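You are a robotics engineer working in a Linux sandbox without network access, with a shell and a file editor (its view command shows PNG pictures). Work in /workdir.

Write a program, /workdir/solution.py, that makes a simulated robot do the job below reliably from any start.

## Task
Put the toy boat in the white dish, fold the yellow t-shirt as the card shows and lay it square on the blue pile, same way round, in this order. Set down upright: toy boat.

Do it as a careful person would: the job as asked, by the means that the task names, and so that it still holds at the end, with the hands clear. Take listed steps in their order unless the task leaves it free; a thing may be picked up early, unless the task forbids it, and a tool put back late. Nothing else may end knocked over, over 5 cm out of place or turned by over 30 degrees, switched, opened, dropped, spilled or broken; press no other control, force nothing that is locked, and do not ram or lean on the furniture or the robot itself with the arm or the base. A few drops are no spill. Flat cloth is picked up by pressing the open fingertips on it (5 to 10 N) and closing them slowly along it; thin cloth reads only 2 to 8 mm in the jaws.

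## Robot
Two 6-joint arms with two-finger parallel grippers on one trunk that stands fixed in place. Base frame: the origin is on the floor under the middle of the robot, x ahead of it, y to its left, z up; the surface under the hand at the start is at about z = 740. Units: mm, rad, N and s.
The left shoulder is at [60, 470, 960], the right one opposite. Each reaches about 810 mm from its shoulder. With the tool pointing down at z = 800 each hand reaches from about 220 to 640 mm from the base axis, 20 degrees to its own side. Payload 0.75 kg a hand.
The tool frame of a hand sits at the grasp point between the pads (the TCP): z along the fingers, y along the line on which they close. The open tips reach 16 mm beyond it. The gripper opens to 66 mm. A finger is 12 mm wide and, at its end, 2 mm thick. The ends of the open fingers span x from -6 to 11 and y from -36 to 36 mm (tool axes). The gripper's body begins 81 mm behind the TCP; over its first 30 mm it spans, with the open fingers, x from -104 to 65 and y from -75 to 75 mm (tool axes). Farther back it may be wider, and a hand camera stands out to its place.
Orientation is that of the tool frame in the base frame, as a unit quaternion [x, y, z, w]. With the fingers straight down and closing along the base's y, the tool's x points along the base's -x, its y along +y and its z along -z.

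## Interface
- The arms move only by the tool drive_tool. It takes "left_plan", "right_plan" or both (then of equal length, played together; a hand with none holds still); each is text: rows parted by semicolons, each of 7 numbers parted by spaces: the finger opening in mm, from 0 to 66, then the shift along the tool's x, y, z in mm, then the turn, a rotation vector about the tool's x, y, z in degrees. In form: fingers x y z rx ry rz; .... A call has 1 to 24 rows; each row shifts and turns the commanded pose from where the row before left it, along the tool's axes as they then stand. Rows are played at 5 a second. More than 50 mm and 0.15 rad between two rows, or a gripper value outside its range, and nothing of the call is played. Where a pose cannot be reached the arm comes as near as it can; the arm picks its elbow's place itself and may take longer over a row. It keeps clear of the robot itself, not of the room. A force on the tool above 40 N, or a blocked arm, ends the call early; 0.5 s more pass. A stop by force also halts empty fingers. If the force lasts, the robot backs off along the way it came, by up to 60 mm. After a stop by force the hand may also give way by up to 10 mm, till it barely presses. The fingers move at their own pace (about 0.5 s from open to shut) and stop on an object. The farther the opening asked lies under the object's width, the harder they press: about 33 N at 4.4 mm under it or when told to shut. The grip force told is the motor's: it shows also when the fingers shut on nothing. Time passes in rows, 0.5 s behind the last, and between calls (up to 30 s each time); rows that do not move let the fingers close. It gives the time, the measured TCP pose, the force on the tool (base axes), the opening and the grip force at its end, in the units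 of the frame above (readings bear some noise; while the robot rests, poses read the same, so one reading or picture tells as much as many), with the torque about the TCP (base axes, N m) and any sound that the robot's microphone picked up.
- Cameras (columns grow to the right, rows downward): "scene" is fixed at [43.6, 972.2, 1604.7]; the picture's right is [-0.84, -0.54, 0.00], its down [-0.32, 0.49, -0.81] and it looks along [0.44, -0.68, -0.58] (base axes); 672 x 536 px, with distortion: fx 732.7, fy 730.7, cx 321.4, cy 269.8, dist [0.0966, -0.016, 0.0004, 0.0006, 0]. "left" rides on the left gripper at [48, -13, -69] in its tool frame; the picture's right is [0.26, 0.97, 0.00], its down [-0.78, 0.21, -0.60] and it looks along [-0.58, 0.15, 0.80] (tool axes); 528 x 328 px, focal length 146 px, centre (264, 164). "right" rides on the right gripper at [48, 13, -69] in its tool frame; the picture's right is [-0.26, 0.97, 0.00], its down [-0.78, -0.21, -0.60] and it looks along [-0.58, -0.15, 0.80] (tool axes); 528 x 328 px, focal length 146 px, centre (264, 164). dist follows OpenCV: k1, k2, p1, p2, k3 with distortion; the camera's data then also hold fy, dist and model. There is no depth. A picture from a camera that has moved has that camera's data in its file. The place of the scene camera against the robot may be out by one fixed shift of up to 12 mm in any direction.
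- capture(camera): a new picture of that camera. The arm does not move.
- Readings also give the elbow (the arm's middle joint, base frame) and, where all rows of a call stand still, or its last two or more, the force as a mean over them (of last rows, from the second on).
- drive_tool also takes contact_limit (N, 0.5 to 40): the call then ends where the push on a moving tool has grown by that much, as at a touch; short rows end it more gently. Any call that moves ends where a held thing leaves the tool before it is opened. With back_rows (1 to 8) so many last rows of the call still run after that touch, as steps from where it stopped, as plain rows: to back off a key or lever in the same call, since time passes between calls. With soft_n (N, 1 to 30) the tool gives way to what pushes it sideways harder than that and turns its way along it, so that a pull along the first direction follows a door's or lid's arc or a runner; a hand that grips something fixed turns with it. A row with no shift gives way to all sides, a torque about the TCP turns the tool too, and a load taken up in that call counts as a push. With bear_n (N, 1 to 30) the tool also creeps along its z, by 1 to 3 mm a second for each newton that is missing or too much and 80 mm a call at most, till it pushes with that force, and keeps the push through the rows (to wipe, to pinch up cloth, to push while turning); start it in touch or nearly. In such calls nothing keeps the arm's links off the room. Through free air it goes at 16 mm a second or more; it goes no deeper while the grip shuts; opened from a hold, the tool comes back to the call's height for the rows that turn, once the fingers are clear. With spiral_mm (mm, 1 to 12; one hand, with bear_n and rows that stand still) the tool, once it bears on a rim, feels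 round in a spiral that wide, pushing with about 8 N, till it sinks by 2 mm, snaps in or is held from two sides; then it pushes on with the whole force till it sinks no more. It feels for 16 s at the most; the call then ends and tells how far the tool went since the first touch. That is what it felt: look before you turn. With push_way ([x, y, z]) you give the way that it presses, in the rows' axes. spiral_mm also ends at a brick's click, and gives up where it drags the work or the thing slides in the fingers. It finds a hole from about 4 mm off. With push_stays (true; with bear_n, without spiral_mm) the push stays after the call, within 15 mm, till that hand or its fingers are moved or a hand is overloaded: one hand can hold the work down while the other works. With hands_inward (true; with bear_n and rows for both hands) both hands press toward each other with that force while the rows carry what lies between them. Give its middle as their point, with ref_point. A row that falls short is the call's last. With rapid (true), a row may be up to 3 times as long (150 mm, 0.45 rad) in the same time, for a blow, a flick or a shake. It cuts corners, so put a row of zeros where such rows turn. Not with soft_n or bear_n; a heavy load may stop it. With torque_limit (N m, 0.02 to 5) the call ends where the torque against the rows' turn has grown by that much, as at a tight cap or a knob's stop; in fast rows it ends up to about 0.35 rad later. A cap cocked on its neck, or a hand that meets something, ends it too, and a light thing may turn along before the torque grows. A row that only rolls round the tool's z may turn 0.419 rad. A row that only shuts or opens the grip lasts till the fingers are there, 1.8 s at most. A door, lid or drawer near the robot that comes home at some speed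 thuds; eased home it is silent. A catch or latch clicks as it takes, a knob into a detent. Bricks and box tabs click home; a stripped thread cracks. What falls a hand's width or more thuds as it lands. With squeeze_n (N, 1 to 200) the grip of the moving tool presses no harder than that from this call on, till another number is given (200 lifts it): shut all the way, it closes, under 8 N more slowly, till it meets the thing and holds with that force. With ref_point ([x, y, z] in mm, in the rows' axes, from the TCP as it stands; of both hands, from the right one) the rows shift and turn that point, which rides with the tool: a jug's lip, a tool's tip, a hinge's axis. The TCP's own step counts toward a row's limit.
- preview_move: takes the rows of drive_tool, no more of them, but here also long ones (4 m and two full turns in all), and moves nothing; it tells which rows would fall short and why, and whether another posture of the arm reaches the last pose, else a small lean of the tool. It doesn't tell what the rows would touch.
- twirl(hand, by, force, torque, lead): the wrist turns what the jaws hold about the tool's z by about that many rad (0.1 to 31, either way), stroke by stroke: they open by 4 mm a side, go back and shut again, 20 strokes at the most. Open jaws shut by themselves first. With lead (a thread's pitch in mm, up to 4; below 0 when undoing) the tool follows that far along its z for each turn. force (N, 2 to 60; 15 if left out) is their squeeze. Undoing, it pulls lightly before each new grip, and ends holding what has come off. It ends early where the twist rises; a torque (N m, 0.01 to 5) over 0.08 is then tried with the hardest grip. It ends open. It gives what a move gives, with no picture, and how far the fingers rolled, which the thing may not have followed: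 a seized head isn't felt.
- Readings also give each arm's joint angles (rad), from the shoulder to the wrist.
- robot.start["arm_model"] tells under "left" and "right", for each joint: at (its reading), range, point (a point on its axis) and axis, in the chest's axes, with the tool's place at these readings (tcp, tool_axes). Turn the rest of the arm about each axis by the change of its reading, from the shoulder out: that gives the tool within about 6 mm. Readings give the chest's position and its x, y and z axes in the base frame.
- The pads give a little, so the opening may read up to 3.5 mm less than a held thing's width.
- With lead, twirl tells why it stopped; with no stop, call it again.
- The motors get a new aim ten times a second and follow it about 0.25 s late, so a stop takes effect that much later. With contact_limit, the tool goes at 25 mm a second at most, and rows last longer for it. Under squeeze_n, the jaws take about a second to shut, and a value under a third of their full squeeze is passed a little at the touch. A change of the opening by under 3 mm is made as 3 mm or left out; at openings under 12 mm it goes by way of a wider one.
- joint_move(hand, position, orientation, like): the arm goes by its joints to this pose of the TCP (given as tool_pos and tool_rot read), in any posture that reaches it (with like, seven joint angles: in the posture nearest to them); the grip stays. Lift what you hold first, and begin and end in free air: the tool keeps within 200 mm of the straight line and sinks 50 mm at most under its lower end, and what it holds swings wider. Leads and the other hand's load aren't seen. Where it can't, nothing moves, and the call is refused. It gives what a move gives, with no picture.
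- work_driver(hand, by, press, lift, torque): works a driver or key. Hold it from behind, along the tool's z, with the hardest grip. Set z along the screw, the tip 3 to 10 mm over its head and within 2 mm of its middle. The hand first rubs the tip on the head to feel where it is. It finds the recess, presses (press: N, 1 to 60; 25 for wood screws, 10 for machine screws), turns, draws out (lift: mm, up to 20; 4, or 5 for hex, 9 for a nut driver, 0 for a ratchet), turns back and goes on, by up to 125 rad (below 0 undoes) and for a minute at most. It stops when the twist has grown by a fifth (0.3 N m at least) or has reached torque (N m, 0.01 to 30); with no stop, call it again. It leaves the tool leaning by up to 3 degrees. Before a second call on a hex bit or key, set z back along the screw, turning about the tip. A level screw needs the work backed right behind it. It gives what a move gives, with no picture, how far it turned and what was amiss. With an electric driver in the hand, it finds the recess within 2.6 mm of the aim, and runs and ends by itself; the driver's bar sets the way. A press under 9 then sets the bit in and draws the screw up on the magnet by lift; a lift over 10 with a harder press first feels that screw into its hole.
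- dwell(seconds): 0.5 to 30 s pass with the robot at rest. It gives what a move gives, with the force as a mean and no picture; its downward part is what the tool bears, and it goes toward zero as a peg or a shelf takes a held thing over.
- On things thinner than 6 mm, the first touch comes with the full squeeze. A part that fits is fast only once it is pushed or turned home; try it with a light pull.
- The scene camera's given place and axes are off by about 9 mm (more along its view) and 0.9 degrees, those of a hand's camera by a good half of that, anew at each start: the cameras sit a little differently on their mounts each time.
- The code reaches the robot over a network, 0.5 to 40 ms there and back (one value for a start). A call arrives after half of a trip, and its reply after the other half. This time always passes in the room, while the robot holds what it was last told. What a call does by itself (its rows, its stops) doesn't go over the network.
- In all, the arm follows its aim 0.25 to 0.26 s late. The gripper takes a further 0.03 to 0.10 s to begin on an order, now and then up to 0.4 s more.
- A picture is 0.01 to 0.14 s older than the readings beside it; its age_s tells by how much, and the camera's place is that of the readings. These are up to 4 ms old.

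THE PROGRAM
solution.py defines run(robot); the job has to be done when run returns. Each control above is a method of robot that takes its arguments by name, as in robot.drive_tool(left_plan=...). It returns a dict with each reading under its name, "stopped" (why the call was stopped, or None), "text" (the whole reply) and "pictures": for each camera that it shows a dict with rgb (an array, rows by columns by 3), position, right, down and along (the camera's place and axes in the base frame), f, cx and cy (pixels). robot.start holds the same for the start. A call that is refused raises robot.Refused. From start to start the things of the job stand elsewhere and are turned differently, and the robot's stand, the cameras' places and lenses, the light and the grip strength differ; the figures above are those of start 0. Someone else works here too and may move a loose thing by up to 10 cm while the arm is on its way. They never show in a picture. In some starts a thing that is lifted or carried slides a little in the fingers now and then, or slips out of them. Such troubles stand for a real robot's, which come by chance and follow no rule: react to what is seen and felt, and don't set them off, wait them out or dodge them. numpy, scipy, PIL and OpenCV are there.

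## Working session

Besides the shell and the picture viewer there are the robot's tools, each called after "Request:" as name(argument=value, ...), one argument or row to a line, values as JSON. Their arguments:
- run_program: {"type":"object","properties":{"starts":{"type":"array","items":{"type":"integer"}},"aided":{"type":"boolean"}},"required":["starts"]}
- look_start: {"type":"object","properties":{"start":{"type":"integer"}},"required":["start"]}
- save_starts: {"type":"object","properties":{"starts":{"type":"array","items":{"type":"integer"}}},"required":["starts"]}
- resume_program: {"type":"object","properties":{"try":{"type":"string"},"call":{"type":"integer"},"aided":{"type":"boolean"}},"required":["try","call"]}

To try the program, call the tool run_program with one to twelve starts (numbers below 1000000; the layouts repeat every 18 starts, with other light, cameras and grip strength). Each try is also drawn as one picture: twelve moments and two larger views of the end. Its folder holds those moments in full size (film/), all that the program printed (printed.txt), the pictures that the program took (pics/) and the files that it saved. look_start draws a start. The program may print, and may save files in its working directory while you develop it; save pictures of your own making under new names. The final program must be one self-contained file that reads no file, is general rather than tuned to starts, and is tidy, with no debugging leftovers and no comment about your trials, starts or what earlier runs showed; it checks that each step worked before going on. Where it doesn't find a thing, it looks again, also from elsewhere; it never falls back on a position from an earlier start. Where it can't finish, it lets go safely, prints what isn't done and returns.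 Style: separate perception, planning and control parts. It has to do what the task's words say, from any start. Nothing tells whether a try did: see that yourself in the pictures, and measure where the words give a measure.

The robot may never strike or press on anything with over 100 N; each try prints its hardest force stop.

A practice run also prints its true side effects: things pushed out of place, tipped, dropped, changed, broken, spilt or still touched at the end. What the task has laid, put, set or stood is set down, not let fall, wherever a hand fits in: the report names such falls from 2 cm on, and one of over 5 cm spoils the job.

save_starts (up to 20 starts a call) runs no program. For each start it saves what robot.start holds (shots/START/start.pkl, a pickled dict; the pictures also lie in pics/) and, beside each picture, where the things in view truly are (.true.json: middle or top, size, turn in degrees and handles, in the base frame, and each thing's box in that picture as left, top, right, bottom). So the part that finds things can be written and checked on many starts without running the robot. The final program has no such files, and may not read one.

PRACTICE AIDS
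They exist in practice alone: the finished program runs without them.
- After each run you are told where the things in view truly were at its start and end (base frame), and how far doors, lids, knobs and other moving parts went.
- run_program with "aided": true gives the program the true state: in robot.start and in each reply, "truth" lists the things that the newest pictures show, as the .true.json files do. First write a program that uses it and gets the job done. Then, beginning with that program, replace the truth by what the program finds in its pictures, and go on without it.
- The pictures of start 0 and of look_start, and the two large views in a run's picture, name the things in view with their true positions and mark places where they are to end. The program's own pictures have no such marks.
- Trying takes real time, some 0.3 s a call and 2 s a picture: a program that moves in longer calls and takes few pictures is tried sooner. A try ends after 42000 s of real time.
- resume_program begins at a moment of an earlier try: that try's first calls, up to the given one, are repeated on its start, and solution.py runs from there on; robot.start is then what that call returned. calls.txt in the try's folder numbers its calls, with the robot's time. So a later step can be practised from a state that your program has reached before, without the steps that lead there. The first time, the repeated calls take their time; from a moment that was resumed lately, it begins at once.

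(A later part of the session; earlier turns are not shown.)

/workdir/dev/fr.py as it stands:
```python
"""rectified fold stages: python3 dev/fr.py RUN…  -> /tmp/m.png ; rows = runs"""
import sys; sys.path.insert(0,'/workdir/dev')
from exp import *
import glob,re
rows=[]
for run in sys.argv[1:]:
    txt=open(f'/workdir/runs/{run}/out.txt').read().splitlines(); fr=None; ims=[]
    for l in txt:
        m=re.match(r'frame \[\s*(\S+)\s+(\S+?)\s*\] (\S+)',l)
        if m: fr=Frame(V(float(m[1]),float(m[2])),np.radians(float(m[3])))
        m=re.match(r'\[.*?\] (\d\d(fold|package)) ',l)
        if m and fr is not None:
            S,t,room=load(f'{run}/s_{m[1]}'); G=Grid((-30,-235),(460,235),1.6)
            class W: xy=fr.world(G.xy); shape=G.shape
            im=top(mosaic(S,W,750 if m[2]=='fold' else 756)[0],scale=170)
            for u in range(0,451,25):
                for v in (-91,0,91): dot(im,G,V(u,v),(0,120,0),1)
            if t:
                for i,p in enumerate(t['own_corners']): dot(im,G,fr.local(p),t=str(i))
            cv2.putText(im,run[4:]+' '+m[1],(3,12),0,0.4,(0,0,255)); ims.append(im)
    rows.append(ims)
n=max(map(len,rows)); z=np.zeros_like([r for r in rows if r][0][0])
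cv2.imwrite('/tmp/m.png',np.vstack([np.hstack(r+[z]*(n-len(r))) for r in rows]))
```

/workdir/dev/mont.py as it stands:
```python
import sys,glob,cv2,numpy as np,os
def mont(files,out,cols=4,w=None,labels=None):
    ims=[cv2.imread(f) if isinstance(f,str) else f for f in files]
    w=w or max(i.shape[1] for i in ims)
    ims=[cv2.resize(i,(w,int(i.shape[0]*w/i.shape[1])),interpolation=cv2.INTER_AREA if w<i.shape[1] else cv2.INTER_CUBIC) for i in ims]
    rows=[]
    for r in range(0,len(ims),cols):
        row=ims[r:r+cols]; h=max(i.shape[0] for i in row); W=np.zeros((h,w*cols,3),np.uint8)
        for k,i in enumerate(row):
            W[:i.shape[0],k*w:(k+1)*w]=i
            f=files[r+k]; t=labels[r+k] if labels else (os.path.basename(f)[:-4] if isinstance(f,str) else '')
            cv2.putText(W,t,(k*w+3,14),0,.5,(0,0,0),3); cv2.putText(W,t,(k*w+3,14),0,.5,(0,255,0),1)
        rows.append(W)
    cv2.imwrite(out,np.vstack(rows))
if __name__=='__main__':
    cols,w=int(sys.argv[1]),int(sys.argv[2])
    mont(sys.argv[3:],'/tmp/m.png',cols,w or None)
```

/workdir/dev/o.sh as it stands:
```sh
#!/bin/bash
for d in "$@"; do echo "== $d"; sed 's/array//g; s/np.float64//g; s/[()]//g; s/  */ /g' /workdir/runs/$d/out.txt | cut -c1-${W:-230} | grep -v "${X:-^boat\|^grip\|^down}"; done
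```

```bash
cd /workdir/dev; python3 hm.py 030_start24 030_start25 030_start26 030_start27 030_start28 030_start32 030_start35; cp /tmp/m.png /tmp/a.png; cd ..; python3 dev/fr.py 030_start24 030_start27 030_start39 030_start25 030_start28; cp /tmp/m.png /tmp/b.png; python3 dev/fr.py 030_start26 030_start29 030_start32 030_start35
```

```text
030_start24 top 831.0 pct [ 3.5 21.  28.5 31.  36.  43.5]
030_start25 top 823.0 pct [16.  26.  31.  36.  41.  43.5]
030_start26 top 831.0 pct [ 8.5 23.5 31.  33.5 41.  43.5]
030_start27 top 823.0 pct [13.5 28.5 33.5 38.5 41.  43.5]
030_start28 top 827.0 pct [11.  23.5 31.  36.  43.5 46. ]
030_start32 top 830.0 pct [13.5 23.5 31.  36.  43.5 46. ]
030_start35 top 825.0 pct [-4.   8.5 21.  31.  36.  38.5]
```

View /tmp/a.png

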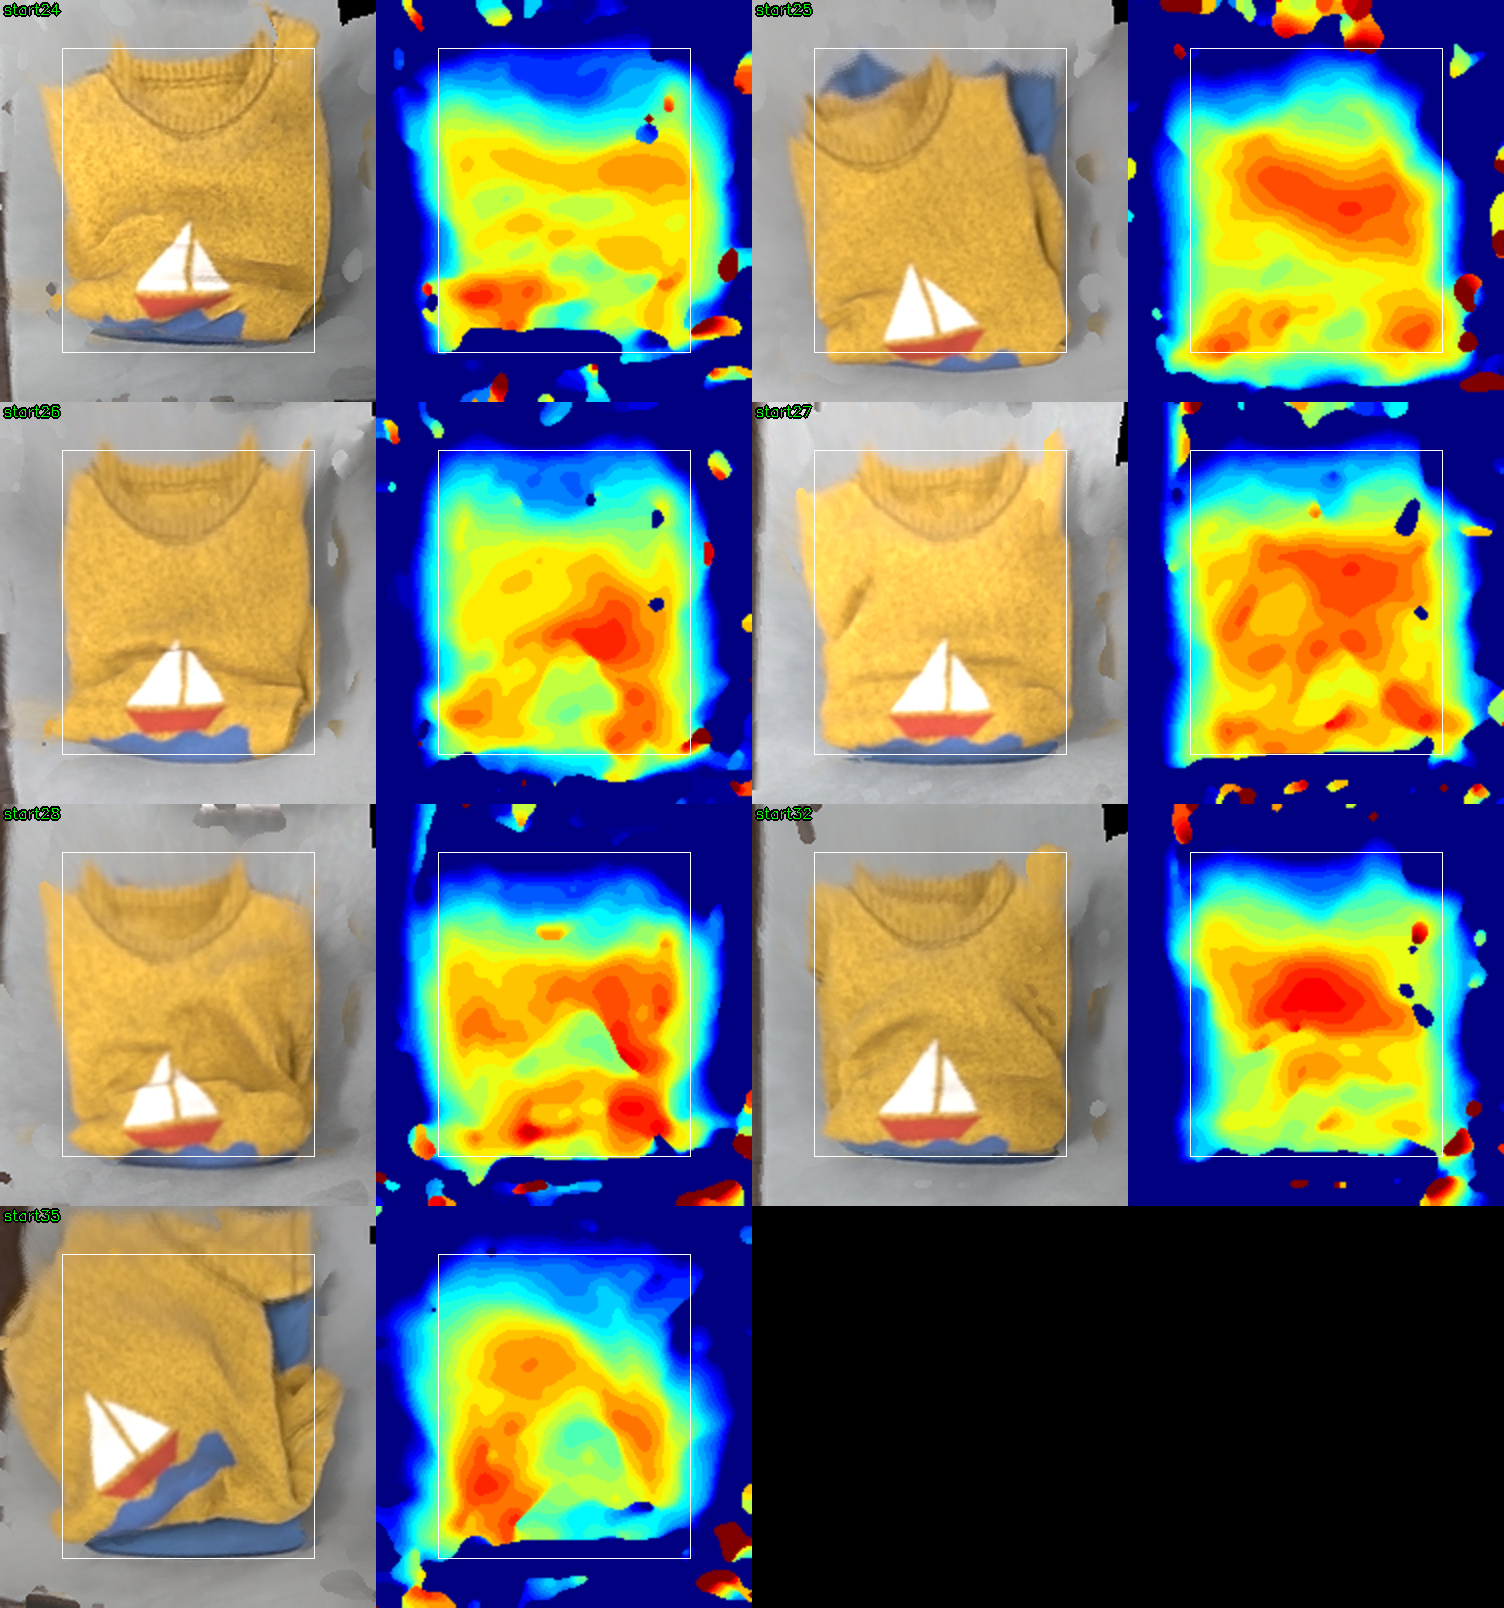

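View /tmp/b.png

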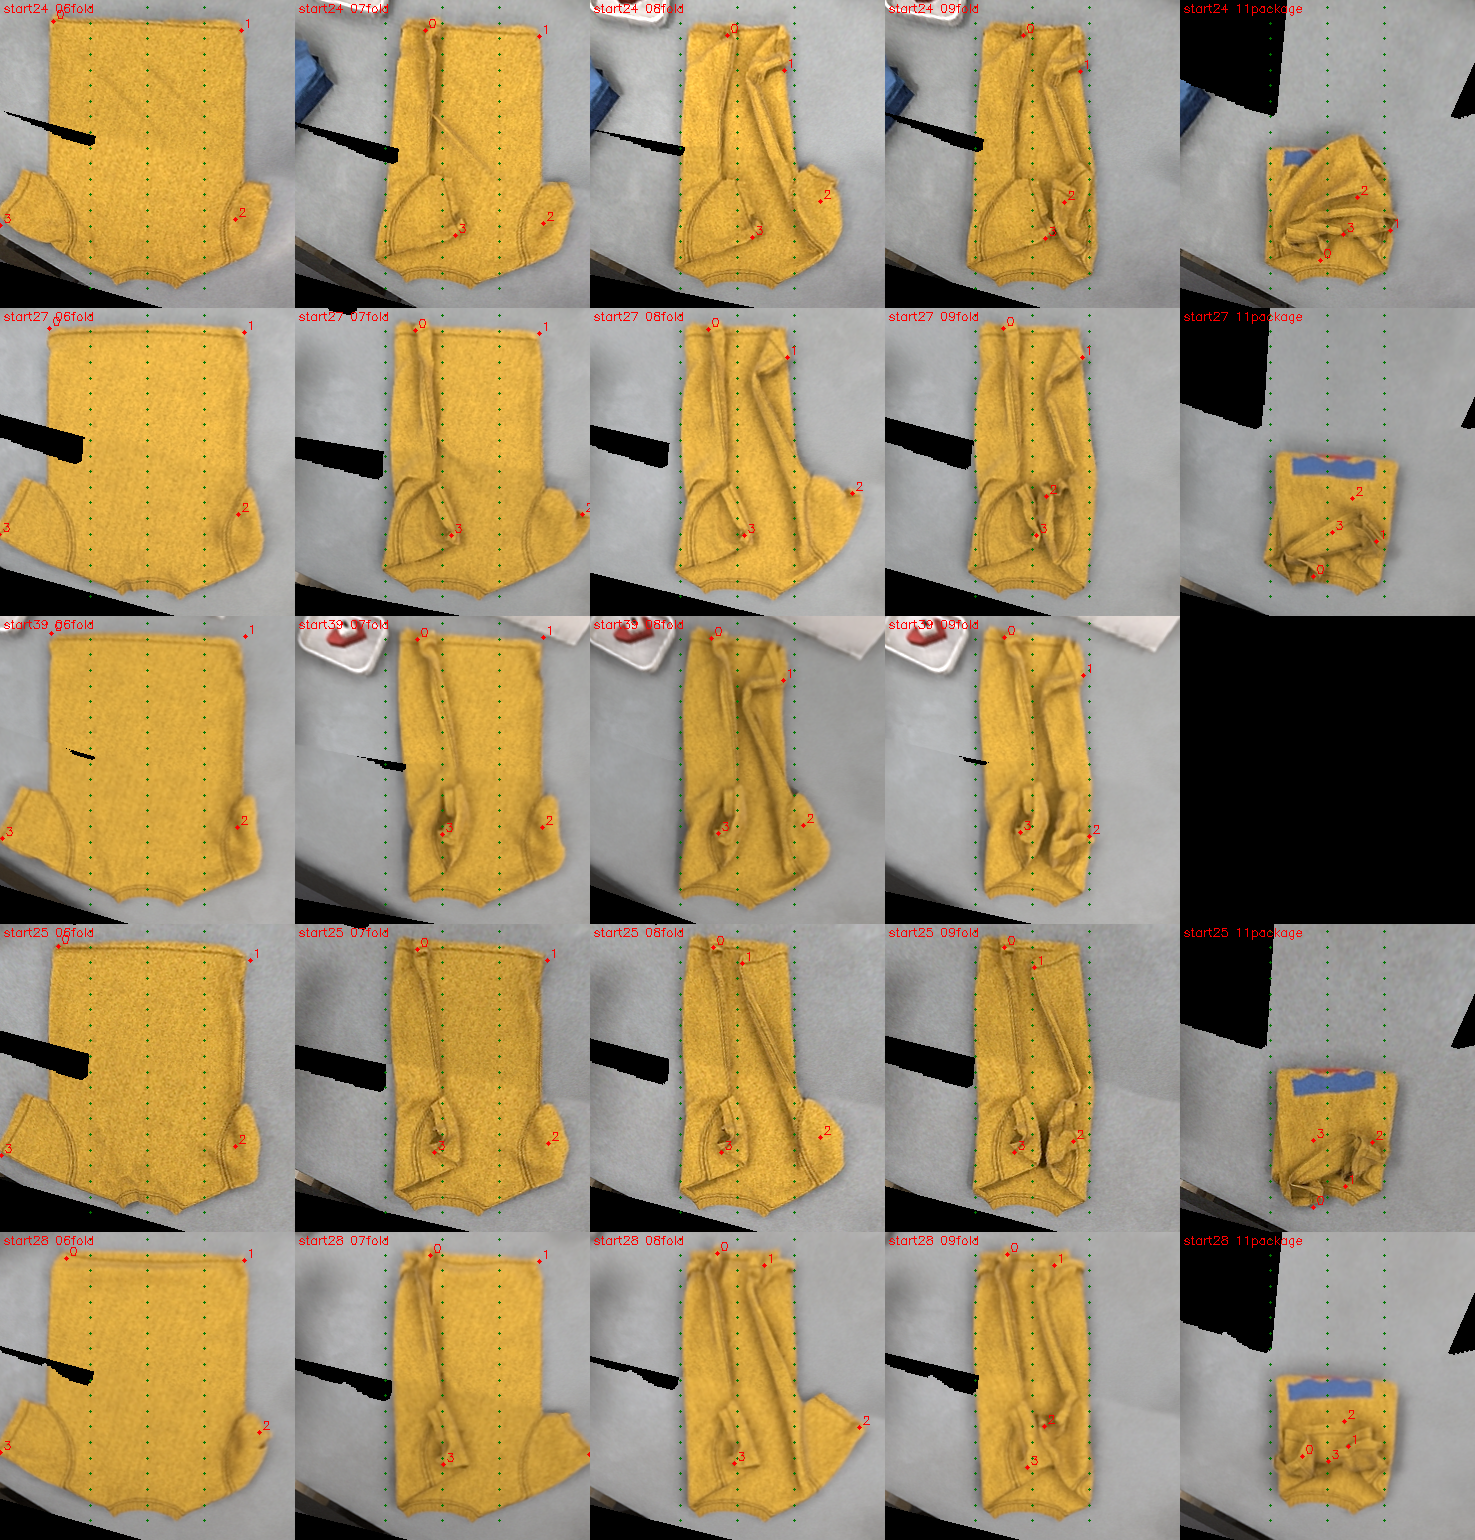

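View /tmp/m.png

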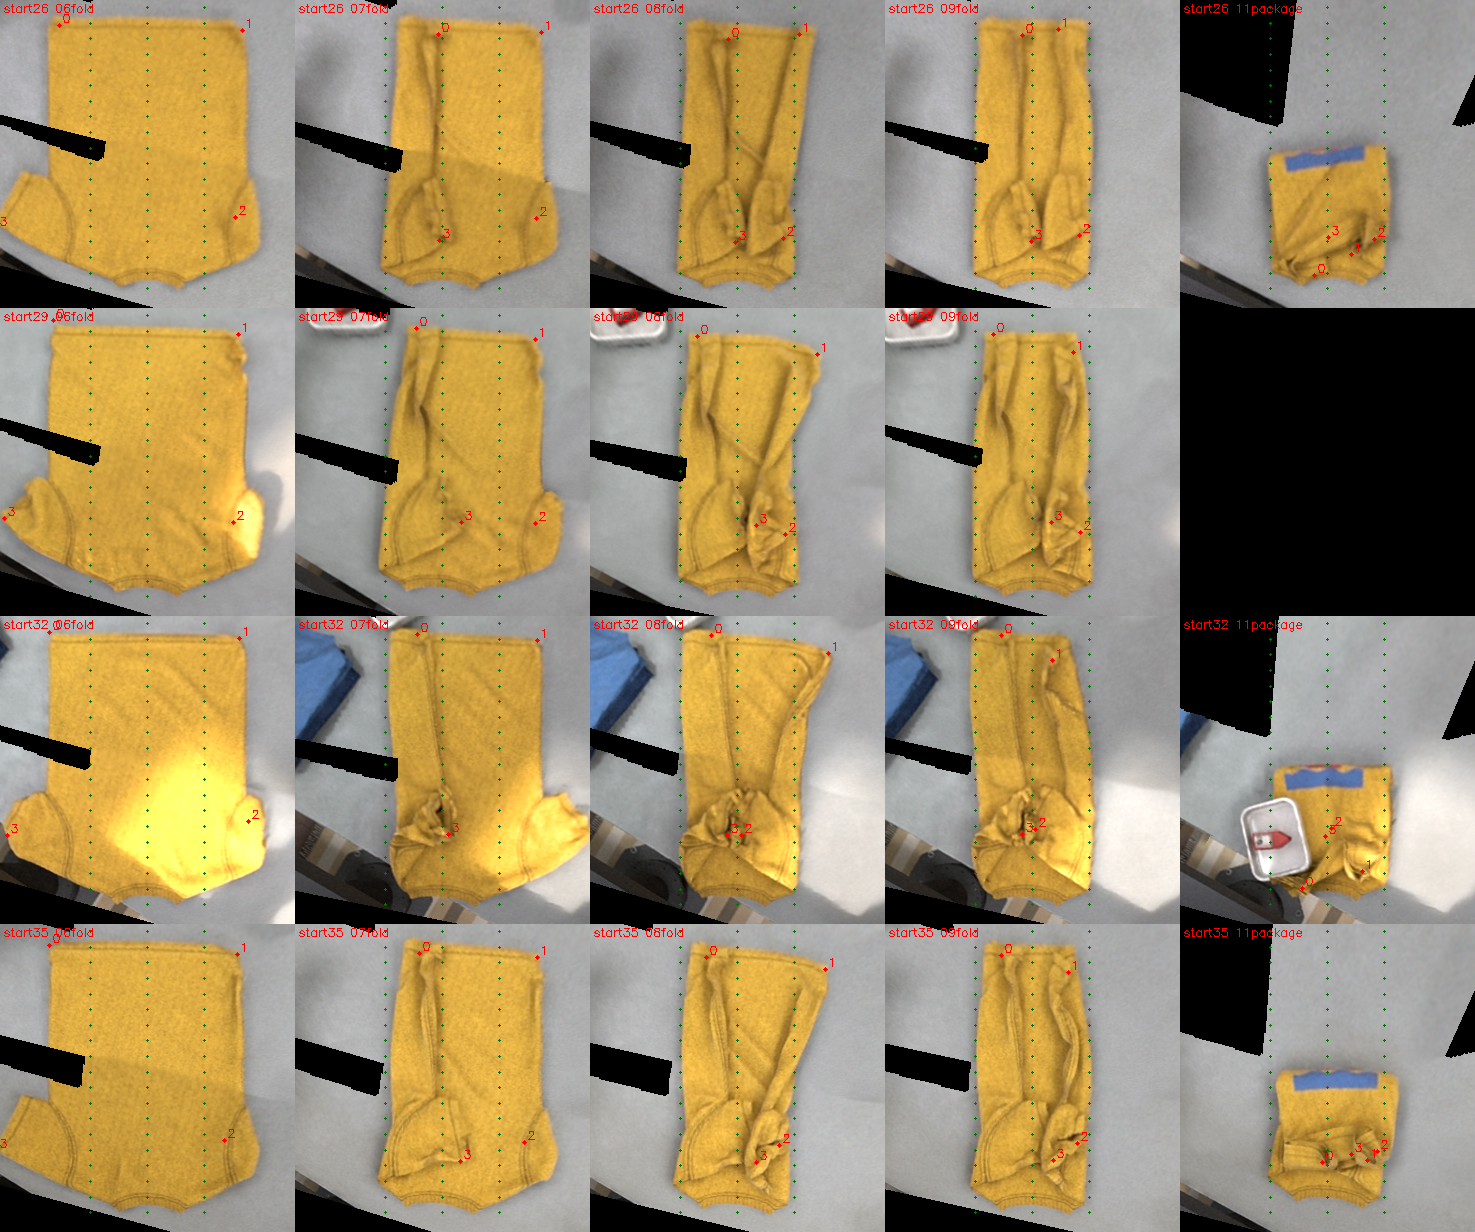

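```bash
cd /workdir; grep -n "" runs/030_start32/out.txt | sed -n '/09fold/,$p' | sed 's/np.float64//g; s/array//g' | cut -c1-330; python3 dev/mm.py 3 640 0 '030_start32/m_09fold.png' '030_start32/v_1*.png' '030_start32/m_11*.png' ; cat dev/mm.py
```

```text
54:[177 t=214.1 r=2090] 09fold [[576.0, -4.0, 760.0], [581.0, -95.0, 761.0], [329.0, -201.0, 768.0], [313.0, -186.0, 764.0]] [233.0, -240.0, 742.0] 778.0
55:hem {'left': ([424.6,  81.1]), 'right': ([411.2, -46. ])}
56:  shut 1.6 ('left', 10.0, 30.3, ([552.1,  26. , 740. ]), ([4.8, 0.9, 8.1]), -61, 24) ('right', 3.0, 32.8, ([ 601.7, -107.3,  740. ]), ([4.9, 5.1, 7.8]), 74, 45) 
57:[186 t=229.9 r=2379] hemdown [[224.0, -202.0, 789.0], [305.0, -274.0, 782.0], [332.0, -203.0, 767.0], [314.0, -200.0, 757.0]] [245.0, -240.0, 742.0] [ 215.4 -155.5  778.4] [ 330.9 -260.8  785.7] [8.8, 3.0]
58:package Box(centre=([ 329.2, -207.6]), yaw=(0.5085003301814025), size=([206.1, 185.1])) 0.3 [([198.7,  59.5]), ([201.8, -77.4])]
59:[195 t=239.2 r=2442] 11package [[225.0, -207.0, 768.0], [295.0, -278.0, 771.0], [333.0, -202.0, 768.0], [316.0, -199.0, 758.0]] [246.0, -240.0, 742.0] 791.0
60:pile Box(centre=([384.2, 157.3]), yaw=(-0.017391980640642433), size=([216.6, 178.2])) [391.0, 161.0, 771.0] -91.0
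61:  shut 2.4 ('left', 7.4, 10.7, ([ 364.6, -101.8,  740. ]), ([-4.7, -7.3,  7.1]), -61, 24) ('right', 8.3, 13.9, ([ 438.8, -230.2,  740. ]), ([-1.5,  1.5,  6.3]), 119, 21) 
62:fold held {'left': 7.2, 'right': 8.1}
63:hanging {'left': 7.2, 'right': 8.1} {'left': ((195.7396832785311), (73.09104916344259)), 'right': ((198.78934673416194), (-71.86296029633536))}
64:[209 t=259.9 r=2802] over [[499.0, 219.0, 829.0], [509.0, 128.0, 873.0], [515.0, 157.0, 928.0], [524.0, 161.0, 902.0]] [523.0, 168.0, 831.0] [ 519.8  231.7 1011.4] [ 511.9   83.5 1014. ] [6.9, 7.5]
65:[214 t=263.0 r=2860] mid [[503.0, 210.0, 783.0], [465.0, 115.0, 786.0], [426.0, 155.0, 810.0], [452.0, 155.0, 791.0]] [511.0, 156.0, 759.0] [423.  236.5 885.9] [413.6  83.1 893.5] [6.9, 7.5]
66:laid (([ 0.3, -0.1,  0.3]), 7.2) (([ 0.6, -2.1, -6.2]), 7.7)
67:on pile Box(centre=([384.1, 159.8]), yaw=(0.026951598511342358), size=([204.1, 188.7])) Box(centre=([384.2, 157.3]), yaw=(-0.017391980640642433), size=([216.6, 178.2])) off [-0.1  2.5] 2.5 7.1
68:[229 t=276.5 r=2986] 14pile [[484.0, 216.0, 788.0], [452.0, 111.0, 793.0], [401.0, 158.0, 800.0], [424.0, 158.0, 806.0]] [489.0, 170.0, 784.0] 830.0
69:  size [-18.4   4.4] out 3.96179717702735 emblem 228 [-85.9  15.1] crease 0.06954468
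70:Done.
71:[238 t=284.7 r=2998] st [[484.0, 216.0, 788.0], [452.0, 111.0, 793.0], [401.0, 158.0, 800.0], [424.0, 158.0, 806.0]] [489.0, 170.0, 784.0] 830.0
72:[238 t=284.7 r=2998] pile {'name': 'folded blue t-shirt', 'centre': [391.0, 161.0, 771.0], 'size': [189.0, 229.0, 21.0], 'yaw': -91.0, 'tilt': 0, 'foot_top_z': [761.0, 782.0]}
73:[239 t=286.4 r=3000] end {'name': 'toy boat', 'centre': [203.0, -316.0, 28.0], 'size': [60.0, 28.0, 35.0], 'yaw': -90.0, 'tilt': 0, 'foot_top_z': [11.0, 46.0]}
import sys,cv2,glob,os
sys.path.insert(0,'/workdir/dev')
from mont import mont
cols,w,x0=int(sys.argv[1]),int(sys.argv[2]),int(sys.argv[3]); fs=[];ims=[]
for a in sys.argv[4:]:
    for f in sorted(glob.glob('/workdir/runs/'+a),key=lambda f:(os.path.dirname(f),os.path.getmtime(f))):
        im=cv2.imread(f); n=os.path.basename(f)
        im=im[:,x0:] if n.startswith('m_') else im[100:480,250:672] if n.startswith('v_') else im
        ims.append(im); fs.append(f.split('runs/')[1].replace('start','s').replace('.png',''))
mont(ims,'/tmp/m.png',cols,w,fs)
```

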